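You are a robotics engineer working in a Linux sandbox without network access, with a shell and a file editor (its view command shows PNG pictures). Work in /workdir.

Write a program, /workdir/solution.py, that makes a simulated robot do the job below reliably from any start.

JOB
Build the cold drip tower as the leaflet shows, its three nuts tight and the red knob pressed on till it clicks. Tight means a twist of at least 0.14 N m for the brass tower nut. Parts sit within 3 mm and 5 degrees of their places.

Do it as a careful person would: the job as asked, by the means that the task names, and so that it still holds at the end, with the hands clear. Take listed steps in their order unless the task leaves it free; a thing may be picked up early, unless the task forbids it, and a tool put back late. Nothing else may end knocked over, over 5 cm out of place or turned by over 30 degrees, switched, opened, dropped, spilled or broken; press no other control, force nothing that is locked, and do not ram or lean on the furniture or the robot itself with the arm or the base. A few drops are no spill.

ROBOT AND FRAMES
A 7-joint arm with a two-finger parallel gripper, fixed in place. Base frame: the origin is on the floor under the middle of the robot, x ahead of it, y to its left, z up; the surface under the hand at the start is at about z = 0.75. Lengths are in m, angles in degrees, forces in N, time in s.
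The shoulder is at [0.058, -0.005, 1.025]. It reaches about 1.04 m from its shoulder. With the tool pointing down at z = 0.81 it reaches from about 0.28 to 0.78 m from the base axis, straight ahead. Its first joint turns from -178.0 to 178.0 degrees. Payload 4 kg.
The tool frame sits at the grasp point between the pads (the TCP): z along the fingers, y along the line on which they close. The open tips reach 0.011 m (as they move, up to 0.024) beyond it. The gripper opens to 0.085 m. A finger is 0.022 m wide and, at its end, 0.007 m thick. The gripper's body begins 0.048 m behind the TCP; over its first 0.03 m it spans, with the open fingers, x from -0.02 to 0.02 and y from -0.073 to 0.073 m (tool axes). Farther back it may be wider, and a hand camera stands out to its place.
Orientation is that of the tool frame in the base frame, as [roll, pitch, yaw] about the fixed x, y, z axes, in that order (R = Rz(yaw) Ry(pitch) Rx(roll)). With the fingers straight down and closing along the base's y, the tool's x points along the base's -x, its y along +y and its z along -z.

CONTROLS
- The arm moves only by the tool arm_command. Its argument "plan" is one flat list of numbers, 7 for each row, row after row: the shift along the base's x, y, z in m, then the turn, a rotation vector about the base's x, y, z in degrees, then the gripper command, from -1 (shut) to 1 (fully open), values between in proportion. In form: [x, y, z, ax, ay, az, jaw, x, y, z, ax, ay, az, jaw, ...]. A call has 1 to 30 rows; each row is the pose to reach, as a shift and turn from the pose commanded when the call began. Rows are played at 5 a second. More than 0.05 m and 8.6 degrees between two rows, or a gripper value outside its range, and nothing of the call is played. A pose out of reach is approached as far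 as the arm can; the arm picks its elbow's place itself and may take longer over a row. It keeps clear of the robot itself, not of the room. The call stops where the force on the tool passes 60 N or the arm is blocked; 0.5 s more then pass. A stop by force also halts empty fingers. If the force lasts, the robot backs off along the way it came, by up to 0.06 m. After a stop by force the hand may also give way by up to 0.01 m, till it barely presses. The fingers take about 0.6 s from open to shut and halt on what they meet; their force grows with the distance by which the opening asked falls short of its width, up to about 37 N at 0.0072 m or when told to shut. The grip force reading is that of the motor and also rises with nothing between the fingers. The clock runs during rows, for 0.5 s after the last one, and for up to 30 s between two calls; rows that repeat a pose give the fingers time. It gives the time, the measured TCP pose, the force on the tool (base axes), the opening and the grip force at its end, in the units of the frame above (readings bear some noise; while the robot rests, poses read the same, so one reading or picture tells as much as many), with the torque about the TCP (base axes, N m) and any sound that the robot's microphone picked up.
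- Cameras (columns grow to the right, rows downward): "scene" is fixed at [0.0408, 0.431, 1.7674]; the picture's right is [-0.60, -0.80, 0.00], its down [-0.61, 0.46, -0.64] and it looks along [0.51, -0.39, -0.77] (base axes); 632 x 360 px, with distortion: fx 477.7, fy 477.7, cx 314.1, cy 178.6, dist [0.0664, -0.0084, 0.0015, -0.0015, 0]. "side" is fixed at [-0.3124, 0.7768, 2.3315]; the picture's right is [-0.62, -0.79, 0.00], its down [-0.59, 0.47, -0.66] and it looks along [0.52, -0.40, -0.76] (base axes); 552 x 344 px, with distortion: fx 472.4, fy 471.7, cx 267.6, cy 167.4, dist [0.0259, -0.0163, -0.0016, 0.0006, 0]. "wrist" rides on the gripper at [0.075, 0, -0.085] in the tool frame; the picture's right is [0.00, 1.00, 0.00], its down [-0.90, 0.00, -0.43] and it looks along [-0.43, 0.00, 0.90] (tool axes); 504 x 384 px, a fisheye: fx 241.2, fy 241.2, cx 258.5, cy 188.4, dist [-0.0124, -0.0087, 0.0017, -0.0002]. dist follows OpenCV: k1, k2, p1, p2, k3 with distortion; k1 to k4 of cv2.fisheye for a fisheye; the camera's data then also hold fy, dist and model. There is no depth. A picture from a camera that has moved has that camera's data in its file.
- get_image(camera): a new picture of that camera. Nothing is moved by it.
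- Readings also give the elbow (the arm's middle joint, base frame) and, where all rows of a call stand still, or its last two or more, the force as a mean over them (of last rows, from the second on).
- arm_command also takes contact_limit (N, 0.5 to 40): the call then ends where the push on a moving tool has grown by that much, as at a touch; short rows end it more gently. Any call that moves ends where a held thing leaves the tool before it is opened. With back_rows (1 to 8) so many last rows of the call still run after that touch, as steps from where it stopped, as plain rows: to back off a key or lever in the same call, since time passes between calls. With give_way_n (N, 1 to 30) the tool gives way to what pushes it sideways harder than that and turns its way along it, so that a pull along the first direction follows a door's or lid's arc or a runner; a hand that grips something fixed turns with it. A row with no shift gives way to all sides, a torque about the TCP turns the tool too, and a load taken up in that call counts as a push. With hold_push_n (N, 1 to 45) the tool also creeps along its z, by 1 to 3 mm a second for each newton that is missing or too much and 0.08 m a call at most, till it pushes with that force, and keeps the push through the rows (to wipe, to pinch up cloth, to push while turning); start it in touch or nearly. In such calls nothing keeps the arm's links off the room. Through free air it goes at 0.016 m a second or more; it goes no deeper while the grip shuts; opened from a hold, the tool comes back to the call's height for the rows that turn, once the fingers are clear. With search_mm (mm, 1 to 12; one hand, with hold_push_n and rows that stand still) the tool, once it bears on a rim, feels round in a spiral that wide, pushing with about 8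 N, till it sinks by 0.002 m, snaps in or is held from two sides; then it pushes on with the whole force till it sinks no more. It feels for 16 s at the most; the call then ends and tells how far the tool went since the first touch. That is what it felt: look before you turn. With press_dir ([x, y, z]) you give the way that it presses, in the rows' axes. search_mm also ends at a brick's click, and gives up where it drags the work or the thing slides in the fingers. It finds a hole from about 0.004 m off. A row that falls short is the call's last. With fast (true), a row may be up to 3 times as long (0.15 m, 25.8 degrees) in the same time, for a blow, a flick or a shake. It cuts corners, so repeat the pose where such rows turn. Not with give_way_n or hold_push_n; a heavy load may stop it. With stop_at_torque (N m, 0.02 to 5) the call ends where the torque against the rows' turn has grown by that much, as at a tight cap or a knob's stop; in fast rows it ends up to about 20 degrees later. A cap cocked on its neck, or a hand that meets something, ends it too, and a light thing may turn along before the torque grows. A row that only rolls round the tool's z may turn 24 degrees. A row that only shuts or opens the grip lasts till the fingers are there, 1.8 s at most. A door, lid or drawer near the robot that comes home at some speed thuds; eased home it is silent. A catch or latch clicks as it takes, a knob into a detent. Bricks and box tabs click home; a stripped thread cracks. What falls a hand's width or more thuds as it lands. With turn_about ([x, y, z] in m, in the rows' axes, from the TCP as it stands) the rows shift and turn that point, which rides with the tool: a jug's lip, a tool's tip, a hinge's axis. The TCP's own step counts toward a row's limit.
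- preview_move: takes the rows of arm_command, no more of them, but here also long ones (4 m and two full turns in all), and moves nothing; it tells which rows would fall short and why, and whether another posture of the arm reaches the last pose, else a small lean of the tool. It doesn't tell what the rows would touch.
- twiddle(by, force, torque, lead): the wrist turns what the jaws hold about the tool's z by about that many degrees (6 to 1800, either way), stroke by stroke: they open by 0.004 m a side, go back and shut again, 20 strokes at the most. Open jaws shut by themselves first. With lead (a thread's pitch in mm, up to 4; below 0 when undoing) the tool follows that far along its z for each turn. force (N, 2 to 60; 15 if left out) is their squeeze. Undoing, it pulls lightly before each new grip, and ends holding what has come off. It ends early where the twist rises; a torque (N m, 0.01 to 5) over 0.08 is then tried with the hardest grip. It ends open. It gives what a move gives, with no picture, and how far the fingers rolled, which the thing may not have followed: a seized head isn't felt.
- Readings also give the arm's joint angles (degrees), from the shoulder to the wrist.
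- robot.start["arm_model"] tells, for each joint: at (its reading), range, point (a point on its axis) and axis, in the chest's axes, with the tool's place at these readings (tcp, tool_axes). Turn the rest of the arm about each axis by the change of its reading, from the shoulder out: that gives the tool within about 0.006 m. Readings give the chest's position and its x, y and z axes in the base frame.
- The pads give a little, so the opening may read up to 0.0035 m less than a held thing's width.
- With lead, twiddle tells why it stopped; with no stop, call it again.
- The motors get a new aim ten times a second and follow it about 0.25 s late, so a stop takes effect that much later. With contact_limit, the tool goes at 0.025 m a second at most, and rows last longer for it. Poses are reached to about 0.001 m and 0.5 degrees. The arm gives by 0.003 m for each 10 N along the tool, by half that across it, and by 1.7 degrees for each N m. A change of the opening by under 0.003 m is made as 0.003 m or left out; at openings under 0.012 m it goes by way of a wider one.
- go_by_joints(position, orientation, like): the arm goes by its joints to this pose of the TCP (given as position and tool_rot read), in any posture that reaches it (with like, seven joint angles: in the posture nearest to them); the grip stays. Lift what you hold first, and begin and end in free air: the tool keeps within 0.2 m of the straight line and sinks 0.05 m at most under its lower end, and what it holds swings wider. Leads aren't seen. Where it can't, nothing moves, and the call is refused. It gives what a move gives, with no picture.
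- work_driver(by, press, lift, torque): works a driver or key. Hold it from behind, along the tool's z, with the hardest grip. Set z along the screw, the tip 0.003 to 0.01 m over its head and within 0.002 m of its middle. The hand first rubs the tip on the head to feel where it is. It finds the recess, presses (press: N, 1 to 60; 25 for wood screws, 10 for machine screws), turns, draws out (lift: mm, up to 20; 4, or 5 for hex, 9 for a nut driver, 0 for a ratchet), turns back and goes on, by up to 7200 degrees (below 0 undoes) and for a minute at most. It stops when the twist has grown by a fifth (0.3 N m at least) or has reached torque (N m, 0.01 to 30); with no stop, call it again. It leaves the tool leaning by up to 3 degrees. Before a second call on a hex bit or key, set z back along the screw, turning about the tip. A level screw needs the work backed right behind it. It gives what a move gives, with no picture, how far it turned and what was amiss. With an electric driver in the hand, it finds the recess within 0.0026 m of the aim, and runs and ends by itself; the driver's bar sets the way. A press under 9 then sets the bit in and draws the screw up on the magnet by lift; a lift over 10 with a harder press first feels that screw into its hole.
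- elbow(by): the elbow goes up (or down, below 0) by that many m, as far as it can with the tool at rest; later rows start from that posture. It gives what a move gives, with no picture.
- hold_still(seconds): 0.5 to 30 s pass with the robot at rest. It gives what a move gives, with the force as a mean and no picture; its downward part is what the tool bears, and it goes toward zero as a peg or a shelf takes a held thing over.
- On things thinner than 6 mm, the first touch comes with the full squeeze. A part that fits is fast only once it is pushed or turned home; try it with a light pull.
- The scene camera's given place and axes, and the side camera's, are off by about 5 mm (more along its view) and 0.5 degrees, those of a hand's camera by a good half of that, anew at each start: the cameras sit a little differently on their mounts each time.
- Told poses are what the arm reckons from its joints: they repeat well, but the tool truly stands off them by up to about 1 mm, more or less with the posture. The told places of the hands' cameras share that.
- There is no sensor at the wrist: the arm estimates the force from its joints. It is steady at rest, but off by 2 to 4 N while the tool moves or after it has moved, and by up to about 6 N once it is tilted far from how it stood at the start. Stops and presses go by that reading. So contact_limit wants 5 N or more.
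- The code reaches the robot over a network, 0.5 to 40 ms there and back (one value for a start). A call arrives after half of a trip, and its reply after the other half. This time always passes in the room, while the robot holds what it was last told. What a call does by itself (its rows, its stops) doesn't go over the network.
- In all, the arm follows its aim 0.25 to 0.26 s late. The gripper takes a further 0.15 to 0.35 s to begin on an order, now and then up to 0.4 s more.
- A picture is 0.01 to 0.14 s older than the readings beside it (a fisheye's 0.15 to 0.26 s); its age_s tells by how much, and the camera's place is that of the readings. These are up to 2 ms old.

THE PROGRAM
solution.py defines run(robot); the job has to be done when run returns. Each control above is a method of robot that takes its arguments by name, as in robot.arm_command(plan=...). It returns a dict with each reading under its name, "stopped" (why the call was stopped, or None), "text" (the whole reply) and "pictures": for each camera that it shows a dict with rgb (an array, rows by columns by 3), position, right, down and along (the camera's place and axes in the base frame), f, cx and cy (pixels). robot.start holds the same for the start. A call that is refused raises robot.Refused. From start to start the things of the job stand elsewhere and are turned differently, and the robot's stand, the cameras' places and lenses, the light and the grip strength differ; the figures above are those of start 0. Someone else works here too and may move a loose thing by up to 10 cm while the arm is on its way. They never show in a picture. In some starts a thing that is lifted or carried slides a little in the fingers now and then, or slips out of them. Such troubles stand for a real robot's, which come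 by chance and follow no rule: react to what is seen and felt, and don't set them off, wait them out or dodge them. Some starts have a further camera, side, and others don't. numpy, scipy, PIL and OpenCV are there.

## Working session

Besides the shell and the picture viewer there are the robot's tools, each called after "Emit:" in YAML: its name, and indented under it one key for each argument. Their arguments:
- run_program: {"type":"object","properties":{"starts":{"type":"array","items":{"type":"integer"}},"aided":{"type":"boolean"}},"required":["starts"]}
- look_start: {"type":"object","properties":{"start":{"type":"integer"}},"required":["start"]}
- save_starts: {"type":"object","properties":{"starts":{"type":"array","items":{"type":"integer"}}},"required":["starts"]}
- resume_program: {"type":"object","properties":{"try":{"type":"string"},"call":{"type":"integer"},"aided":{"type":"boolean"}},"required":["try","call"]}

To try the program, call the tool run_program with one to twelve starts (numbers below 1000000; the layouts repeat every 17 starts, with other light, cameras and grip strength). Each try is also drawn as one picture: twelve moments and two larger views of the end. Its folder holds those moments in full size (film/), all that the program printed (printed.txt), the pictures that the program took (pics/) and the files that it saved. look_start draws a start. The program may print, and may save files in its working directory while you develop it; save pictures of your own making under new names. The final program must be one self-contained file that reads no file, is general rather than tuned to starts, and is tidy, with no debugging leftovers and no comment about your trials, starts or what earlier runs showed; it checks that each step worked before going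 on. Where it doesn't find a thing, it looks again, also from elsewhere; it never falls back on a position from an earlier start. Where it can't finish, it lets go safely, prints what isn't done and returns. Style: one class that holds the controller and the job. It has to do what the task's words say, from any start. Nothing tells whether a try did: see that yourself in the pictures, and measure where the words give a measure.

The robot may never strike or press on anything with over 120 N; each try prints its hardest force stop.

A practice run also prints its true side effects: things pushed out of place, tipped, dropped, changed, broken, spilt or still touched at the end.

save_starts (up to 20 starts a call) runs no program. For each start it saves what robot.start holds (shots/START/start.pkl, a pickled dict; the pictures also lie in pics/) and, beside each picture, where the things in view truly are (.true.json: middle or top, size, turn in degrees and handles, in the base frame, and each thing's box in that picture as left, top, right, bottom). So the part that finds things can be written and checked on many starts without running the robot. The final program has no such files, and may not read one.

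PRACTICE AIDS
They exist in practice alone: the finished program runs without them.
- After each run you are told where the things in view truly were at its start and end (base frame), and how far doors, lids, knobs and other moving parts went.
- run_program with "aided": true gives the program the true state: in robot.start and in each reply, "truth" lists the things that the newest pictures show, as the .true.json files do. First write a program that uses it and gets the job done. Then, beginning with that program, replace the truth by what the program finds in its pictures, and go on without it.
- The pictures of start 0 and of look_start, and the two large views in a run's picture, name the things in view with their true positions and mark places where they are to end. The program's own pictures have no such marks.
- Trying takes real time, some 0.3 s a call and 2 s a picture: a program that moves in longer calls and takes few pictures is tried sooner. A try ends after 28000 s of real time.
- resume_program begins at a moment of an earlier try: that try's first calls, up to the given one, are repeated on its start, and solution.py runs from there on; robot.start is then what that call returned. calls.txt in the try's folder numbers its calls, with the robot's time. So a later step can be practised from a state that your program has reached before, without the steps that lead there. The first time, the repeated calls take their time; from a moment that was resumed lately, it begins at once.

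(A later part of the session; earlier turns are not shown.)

View /workdir/tmp/m.png

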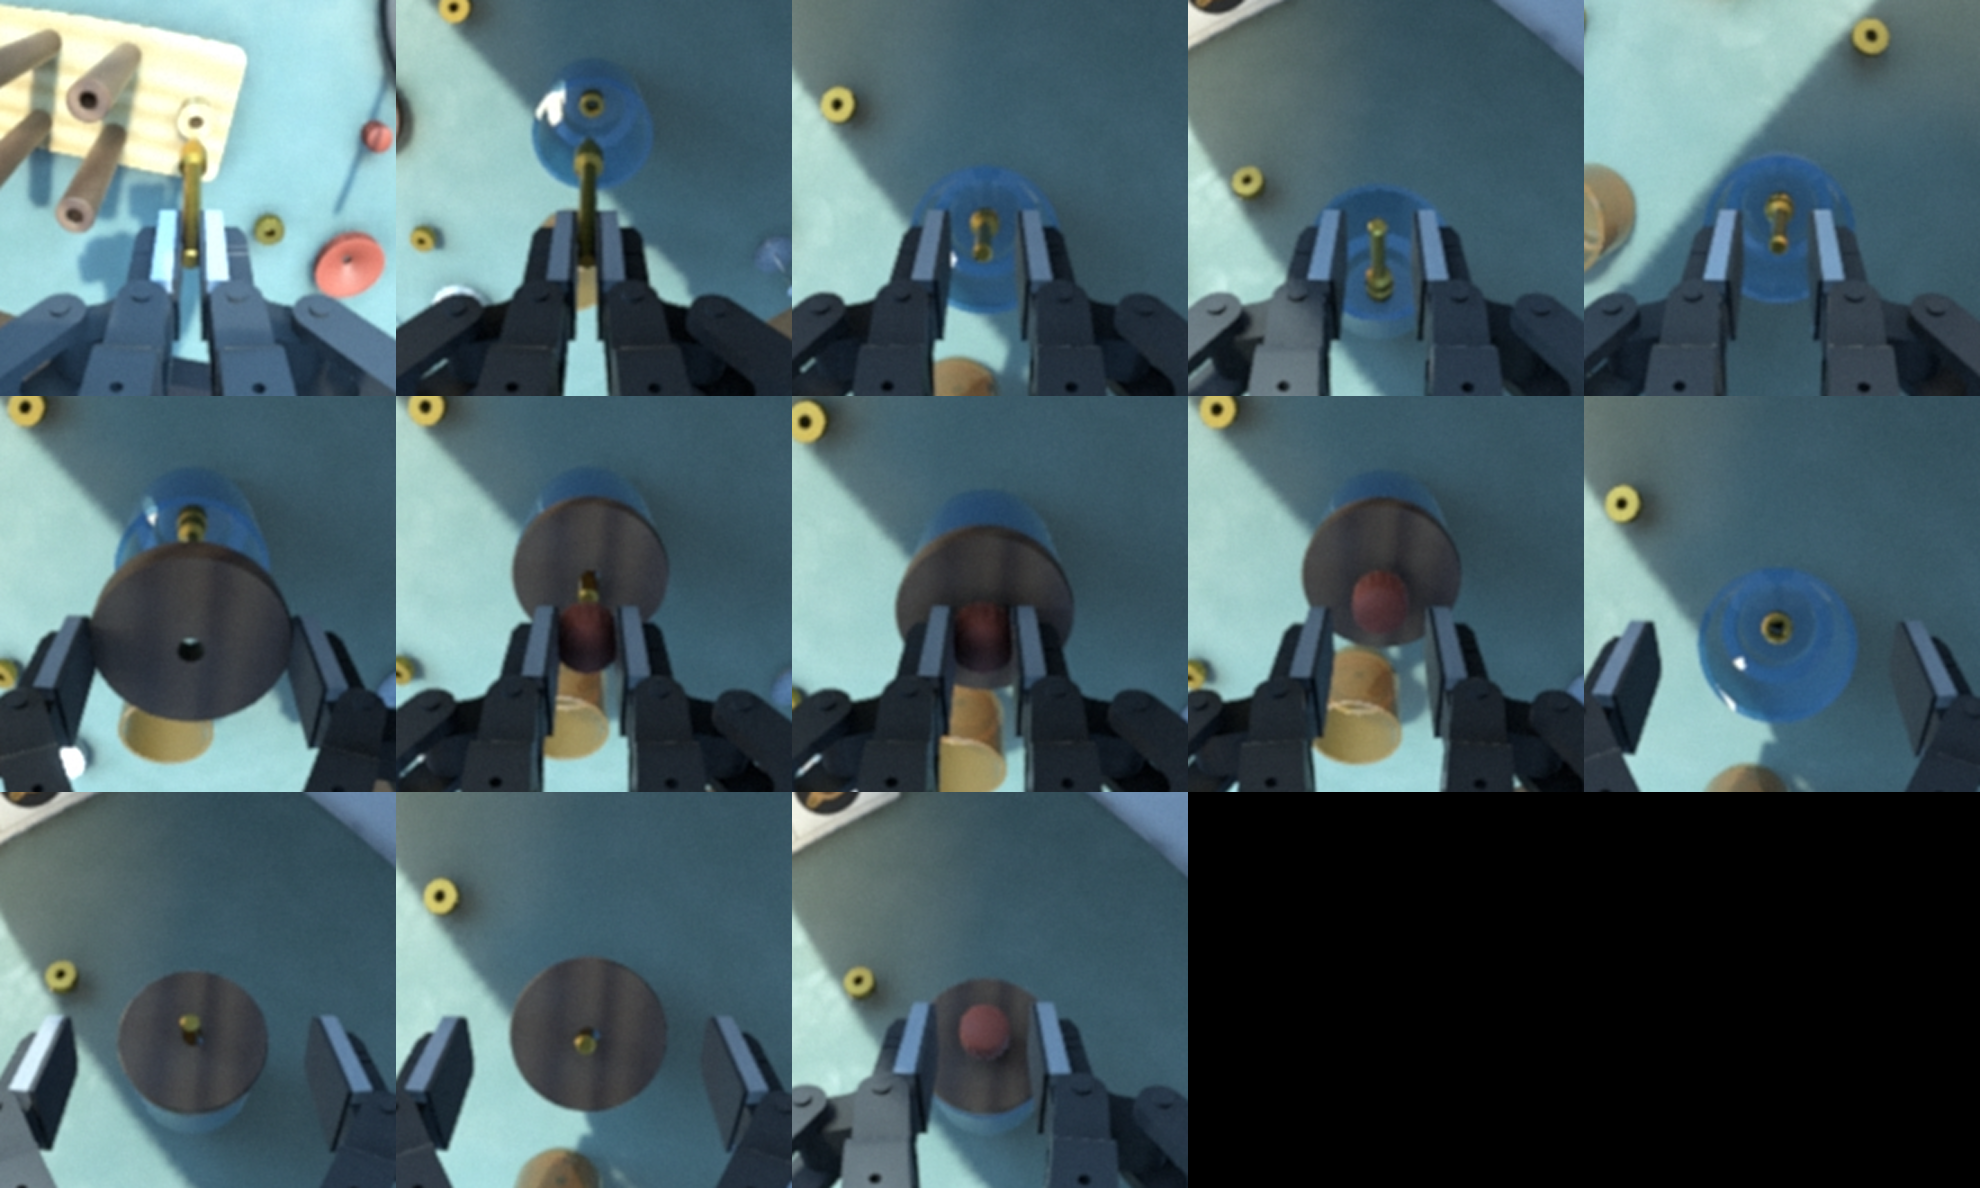

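```bash
cd /workdir; ls; cat mk.sh; cat src/00_head.py; cat src/20_arm.py
```

```text
__pycache__
dev
exp
mk.sh
pics
runs
shots
solution.py
src
start0
tmp
#!/bin/bash
cd /workdir; cat src/00_head.py src/20_arm.py exp/common.py exp/$1.py > solution.py; python3 -m py_compile solution.py
"""Builds the cold drip tower of the leaflet, guided by the wrist camera and by touch.

Lengths are in m and angles in degrees, except joint angles, which are in radians.
"""
import itertools
from types import SimpleNamespace as Record

import cv2
import numpy as np
from scipy.optimize import least_squares
from scipy.spatial.transform import Rotation

MM = 0.001
UP = np.array([0.0, 0.0, 1.0])
TABLE = 0.75
FULL_WIDTH = 0.085
HAND_LENGTH = 0.31


def unit(v):
    return v / (np.linalg.norm(v, axis=-1, keepdims=True) + 1e-12)


def level(angle):
    """Horizontal unit vectors at these compass angles."""
    a = np.radians(angle)
    return np.stack([np.cos(a), np.sin(a), 0 * a], -1)


def bearing(v):
    return np.degrees(np.arctan2(v[..., 1], v[..., 0]))


def span(v):
    """Horizontal length."""
    return np.hypot(v[..., 0], v[..., 1])


def wrap(angle, period=360.0):
    return (angle + period / 2) % period - period / 2


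def turn(vector):
    return Rotation.from_rotvec(vector, degrees=True).as_matrix()


def turn_between(R0, R1):
    return Rotation.from_matrix(R1 @ np.swapaxes(R0, -1, -2)).as_rotvec(degrees=True)


def aim(heading, lean):
    """Tool axes with the camera on the heading's side and the fingers leaning that way."""
    heading, lean = np.broadcast_arrays(np.asarray(heading, float), np.radians(lean)[...])
    z = level(heading) * np.sin(lean)[..., None] - UP * np.cos(lean)[..., None]
    y = level(heading - 90)
    return np.stack([np.cross(y, z), y, z], -1)


def at_height(p, z):
    return np.array([p[0], p[1], z])


def balls(corner, opposite, radius):
    """Spheres (x, y, z, radius) that fill a box."""
    axes = []
    for low, high in np.sort([corner, opposite], 0).T:
        room = max(high - low - 2 * radius, 0)
        axes.append((low + high - room) / 2 + np.linspace(0, room, int(np.ceil(room / radius / 1.3)) + 1))
    return np.array([(*c, radius) for c in itertools.product(*axes)])


def link(start, end, half_depth, radius):
    """Spheres that fill a finger link running between two (y, z) points of the tool frame."""
    count = int(np.ceil(np.linalg.norm(np.subtract(end, start)) / radius / 1.3)) + 1
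    across = balls((-half_depth, 0, 0), (half_depth, 0, 0), radius)[:, 0]
    return np.array([(x, y, z, radius) for y, z in np.linspace(start, end, count) for x in across])


def tip_reach(width):
    """How far the fingertips stand beyond the TCP at this opening."""
    return np.sqrt(0.05715 ** 2 - (width / 2 - 0.0049) ** 2) - 0.032


def hand_shape(width):
    """The hand at this opening as spheres in the tool frame."""
    half, tip = width / 2 / MM, tip_reach(width) / MM
    knee = (half + 26, tip - 48)
    root = (np.interp(half, [0, 9.5, 31], [57, 60, 64]), np.interp(half, [0, 9.5, 31, 42.5], [-66, -72, -85, -92]))
    finger = np.vstack([
        balls((-11, half, tip - 38), (11, half + 7, tip), 3.5),
        link((half + 9, tip - 23), (half + 9, tip - 38), 11, 4.5),
        link((half + 8, tip - 46), knee, 13.5, 6.5),
        link(knee, root, 13.5, 6.5),
        link(root, (34, -92), 13.5, 7),
        link((half + 8, tip - 52), (13, -84), 19.5, 6)])
    body = np.vstack([
        balls((-20, -22, -49), (20, 22, -80), 8),
        balls((-30, -42, -80), (30, 42, -106), 13),
        balls((-55, -16, -86), (-30, 16, -122), 7),
        balls((33, -45, -150), (72, 45, -172), 11),
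        [(82, y, -101, 16) for y in (-4, 4)],
        [(x, y, z, 8) for x, z in np.linspace((37, -123), (72, -108), 5) for y in (-6, 6)],
        [(0, 0, z, 38.5) for z in range(-122, -240, -16)],
        [(0, 0, z, 48) for z in range(-250, -340, -22)]])
    return np.vstack([finger, finger * [1, -1, 1, 1], body]) * MM


class TowerBuilder:
    """The controller of arm and camera, and the job."""

    def __init__(self, robot):
        self.robot = robot
        self.now = robot.start
        self.jaw = 1.0
        self.things = []
        self.held = None
        self.room = None
        self.mount = np.zeros(6)
        model, chest = self.now["arm_model"], np.array(self.now["chest axes"]).T
        self.zero = np.radians(model["at"])
        self.limits = np.radians(model["range"])
        self.pivots = np.array(model["point"]) @ chest.T + self.now["chest position"]
        self.axes = unit(np.array(model["axis"]) @ chest.T)
        self.tool_at_zero = chest @ model["tcp"] + self.now["chest position"], chest @ np.array(model["tool_axes"]).T
        self.shoulder = at_height(self.pivots[0], self.pivots[1][2])

    # ------------------------------------------------------------------ readings and plain moves

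    @property
    def p(self):
        return np.array(self.now["position"])

    @property
    def R(self):
        return Rotation.from_euler("xyz", self.now["tool_rot"], degrees=True).as_matrix()

    @property
    def q(self):
        return np.radians(self.now["joint angles"])

    @property
    def width(self):
        return float(np.clip(self.now["opening"], 0, FULL_WIDTH))

    @property
    def force(self):
        return np.array(self.now["ft_force"])

    def play(self, rows, **options):
        """Runs rows of shift and turn with the present grip; tells whether they all ran."""
        plan = [float(v) for row in rows for v in (*row, self.jaw)]
        self.now = self.robot.arm_command(plan=plan, **options)
        return not self.now["stopped"] and "out of reach" not in self.now["text"]

    def shift(self, by, twist=(0, 0, 0), step=0.03, **options):
        """Moves the tool in a straight line; tells whether it got there."""
        whole = np.concatenate([by, twist])
        count = int(max(1, np.ceil(np.linalg.norm(by) / step), np.ceil(np.linalg.norm(twist) / 6)))
        for done in range(0, count, 30):
            if not self.play([whole * (i + 1) / count for i in range(min(30, count - done))], **options):
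                return False
        return True

    def move(self, p, R=None, **options):
        return self.shift(p - self.p, np.zeros(3) if R is None else turn_between(self.R, R), **options)

    def settle(self, p, R):
        """Moves to a pose in free air and takes out what the arm has left of the error."""
        for _ in range(3):
            if not self.move(p, R):
                return False
            if np.linalg.norm(p - self.p) < 0.25 * MM and np.linalg.norm(turn_between(self.R, R)) < 0.15:
                break
        return True

    def set_jaws(self, width):
        self.jaw = float(np.clip(2 * width / FULL_WIDTH - 1, -1, 1))
        self.play([np.zeros(6)] * 2)

    def rest(self):
        self.now = self.robot.hold_still(seconds=0.5)

    # ------------------------------------------------------------------ kinematics and clearance

    def forward(self, q):
        """TCP, tool axes, joint points and joint axes for a stack of postures."""
        R, t = np.tile(np.eye(3), (len(q), 1, 1)), np.zeros((len(q), 3))
        points, axes = [], []
        for pivot, axis, angle in zip(self.pivots, self.axes, (q - self.zero).T):
            points.append(R @ pivot + t)
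            axes.append(R @ axis)
            cross = np.cross(np.eye(3), axis)
            R = R @ (np.eye(3) + np.sin(angle)[:, None, None] * cross + (1 - np.cos(angle))[:, None, None] * (cross @ cross))
            t = points[-1] - R @ pivot
        return R @ self.tool_at_zero[0] + t, R @ self.tool_at_zero[1], np.stack(points, 1), np.stack(axes, 1)

    def elbow_up(self, p, R):
        """Rough postures for a stack of poses, with the arm in one upright plane."""
        upper, fore = np.linalg.norm(self.pivots[[3, 5]] - self.pivots[[1, 3]], axis=1)
        wrist = p - HAND_LENGTH * R[:, :, 2] - self.shoulder
        far = np.clip(np.linalg.norm(wrist, axis=1), 0.2, upper + fore - 0.002)
        q = np.zeros((len(p), 7))
        q[:, 0] = np.arctan2(wrist[:, 1], wrist[:, 0])
        q[:, 1] = np.arctan2(span(wrist), wrist[:, 2]) - np.arccos((upper ** 2 + far ** 2 - fore ** 2) / (2 * upper * far))
        q[:, 3] = np.arccos((far ** 2 - upper ** 2 - fore ** 2) / (2 * upper * fore))
        rest = Rotation.from_euler("ZY", np.c_[q[:, 0], q[:, 1] + q[:, 3]]).inv().as_matrix() @ (R * [-1, -1, 1])
        q[:, 4] = -np.arctan(rest[:, 1, 2] / (rest[:, 0, 2] + 1e-9))
        q[:, 5] = np.arctan2(rest[:, 0, 2] * np.cos(q[:, 4]) - rest[:, 1, 2] * np.sin(q[:, 4]), rest[:, 2, 2])
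        rest = Rotation.from_euler("ZY", np.c_[-q[:, 4], q[:, 5]]).inv().as_matrix() @ rest
        q[:, 6] = -np.arctan2(rest[:, 1, 0], rest[:, 0, 0])
        flipped = wrap(q * [1, 1, 1, 1, 1, -1, 1] + [0, 0, 0, 0, np.pi, 0, np.pi], 2 * np.pi)
        nearer = np.linalg.norm(flipped - self.q, axis=1) < np.linalg.norm(q - self.q, axis=1)
        fits = np.all(np.abs(flipped[:, [4, 6]]) < np.radians([135, 155]), 1)
        return np.where((fits & (nearer | (np.abs(q[:, 6]) > np.radians(165))))[:, None], flipped, q)

    def inverse(self, p, R, q=None):
        """Postures for a stack of poses, followed up from q if given, and which of them are usable."""
        q = self.elbow_up(p, R) if q is None else q
        for _ in range(8):
            tcp, axes_now, points, axes = self.forward(q)
            error = np.hstack([p - tcp, 0.3 * np.radians(turn_between(axes_now, R))])
            J = np.concatenate([np.cross(axes, tcp[:, None] - points), 0.3 * axes], 2)
            step = (J @ np.linalg.solve(np.swapaxes(J, 1, 2) @ J + 1e-4 * np.eye(6), error[..., None]))[..., 0]
            q = q + step * np.minimum(1, 0.3 / (np.abs(step).max(1, keepdims=True) + 1e-9))
        spare = np.degrees(np.minimum(q - self.limits[:, 0], self.limits[:, 1] - q))
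        usable = (np.linalg.norm(error, axis=1) < 0.5 * MM) & np.all(spare > [5, 5, 5, 4, 6, 3, 6], 1)
        return q, usable & (q[:, 3] > np.radians(14)) & (span(points[:, 5] - self.shoulder) > 0.2)

    def columns(self, skip=()):
        """Everything that stands about, as upright cylinders (x, y, radius, top)."""
        found = [(0, 0, 0.0, TABLE)]
        for thing in self.things:
            if not any(thing is other for other in (*skip, self.held and self.held.thing)):
                found += self.columns_of(thing)
        return np.array(found)

    def clearance(self, q, spheres, columns):
        """Least distance from spheres in the tool frame, and from the forearm, to the surroundings."""
        tcp, R, joints, _ = self.forward(q)
        forearm = joints[:, [3]] + np.linspace(0, 1, 8)[:, None] * (joints[:, [5]] - joints[:, [3]])
        centres = np.concatenate([tcp[:, None] + spheres[:, :3] @ np.swapaxes(R, 1, 2), forearm], 1)
        radii = np.concatenate([spheres[:, 3], np.full(8, 0.055)])
        gap = centres[..., 2] - TABLE
        for x, y, radius, top in columns:
            out, over = span(centres - (x, y, 0)) - radius, centres[..., 2] - top
            gap = np.minimum(gap, np.where((out > 0) & (over > 0), np.hypot(out, over), np.maximum(out, over)))
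        return (np.minimum(gap, self.room_gap(centres)) - radii).min(1)

    def load_shape(self):
        """The hand as it is, with what it holds."""
        spheres = hand_shape(self.width)
        if self.held is not None:
            load = self.spheres_of(self.held.thing)
            load[:, :3] = load[:, :3] @ self.held.R.T + self.held.p
            spheres = np.vstack([spheres, load])
        return spheres

    def raised(self, q, height):
        """A posture like q with the TCP at this height, drawn in as far as the reach asks."""
        p, R = (v[0] for v in self.forward(q[None])[:2])
        wrist = at_height(p, max(p[2], height)) - HAND_LENGTH * R[:, 2] - self.shoulder
        distance = np.clip(span(wrist), 0.27, np.sqrt(max(0.7 ** 2 - wrist[2] ** 2, 0.08)))
        goal = self.shoulder + at_height(wrist * distance / span(wrist), wrist[2]) + HAND_LENGTH * R[:, 2]
        q = q[None]
        for p in np.linspace(p, goal, 4)[1:]:
            q, _ = self.inverse(p[None], R[None], q)
        return np.clip(q[0], self.limits[:, 0] + 0.03, self.limits[:, 1] - 0.03)

    def route_margin(self, route, spheres, columns):
        """By how much a route of postures keeps more distance than is wanted, at its worst place."""
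        legs = [np.linspace(a, b, int(np.abs(b - a).max() / 0.04) + 3) for a, b in zip(route, route[1:])]
        path = np.vstack(legs)
        gap, tcp = self.clearance(path, spheres, columns), self.forward(path)[0]
        from_ends = [0.6 * gap[end] + 0.1 * np.abs(path - path[end]).max(1) for end in (0, -1)]
        wanted = np.minimum(0.03, np.minimum(*from_ends))
        inside = 0.2 - span(tcp - self.shoulder)
        return min((gap - wanted).min(), -inside.max())

    def travel(self, goal):
        """Goes to a posture by the joints, over whatever stands in the way."""
        spheres, columns = self.load_shape(), self.columns()
        routes = []
        for first, second in ((0, 0), (0.95, 0), (0, 0.95), (0.95, 0.95), (1.12, 0), (0, 1.12), (1.12, 1.12), (1.24, 1.24)):
            vias = [self.raised(q, height) for q, height in ((self.q, first), (goal, second)) if height]
            route = [self.q, *vias, goal]
            routes.append((self.route_margin(route, spheres, columns), route))
            if routes[-1][0] >= 0:
                break
        margin, route = max(routes, key=lambda entry: entry[0])
        if margin < -0.03:
            raise RuntimeError("no free way for the arm")
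        for posture in route[1:]:
            self.swing(posture)

    def swing(self, goal):
        """Takes the tool along the way that it has when all joints turn evenly to this posture."""
        start = self.q
        tcp, R = self.forward(np.linspace(start, goal, 21))[:2]
        pace = max(np.linalg.norm(np.diff(tcp, axis=0), axis=1).max() / 0.04,
                   np.linalg.norm(turn_between(R[:-1], R[1:]), axis=1).max() / 6.5)
        tcp, R = self.forward(np.linspace(start, goal, int(20 * pace) + 2)[1:])[:2]
        for part in np.array_split(np.arange(len(tcp)), len(tcp) // 20 + 1):
            self.play(np.hstack([tcp[part] - self.p, turn_between(self.R, R[part])]))
            if self.now["stopped"]:
                raise RuntimeError("the arm was stopped on its way: %s" % self.now["stopped"])
        elbows = self.forward(np.array([self.q, goal]))[2][:, 3]
        if np.linalg.norm(elbows[0] - elbows[1]) > 0.06 or np.linalg.norm(self.p - tcp[-1]) > 0.01:
            print('      posture off', np.degrees(self.q - goal).round(), 'goal', np.degrees(goal).round(), (elbows[0] - elbows[1]).round(3), (self.p - tcp[-1]).round(3))
            self.go_by_joints(goal)

    def go_by_joints(self, q):
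        tcp, R = (v[0] for v in self.forward(q[None])[:2])
        try:
            self.now = self.robot.go_by_joints(
                position=tcp.tolist(), orientation=Rotation.from_matrix(R).as_euler("xyz", degrees=True).tolist(),
                like=np.degrees(q).tolist())
        except self.robot.Refused:
            print('      refused')
            return False
        return True
```

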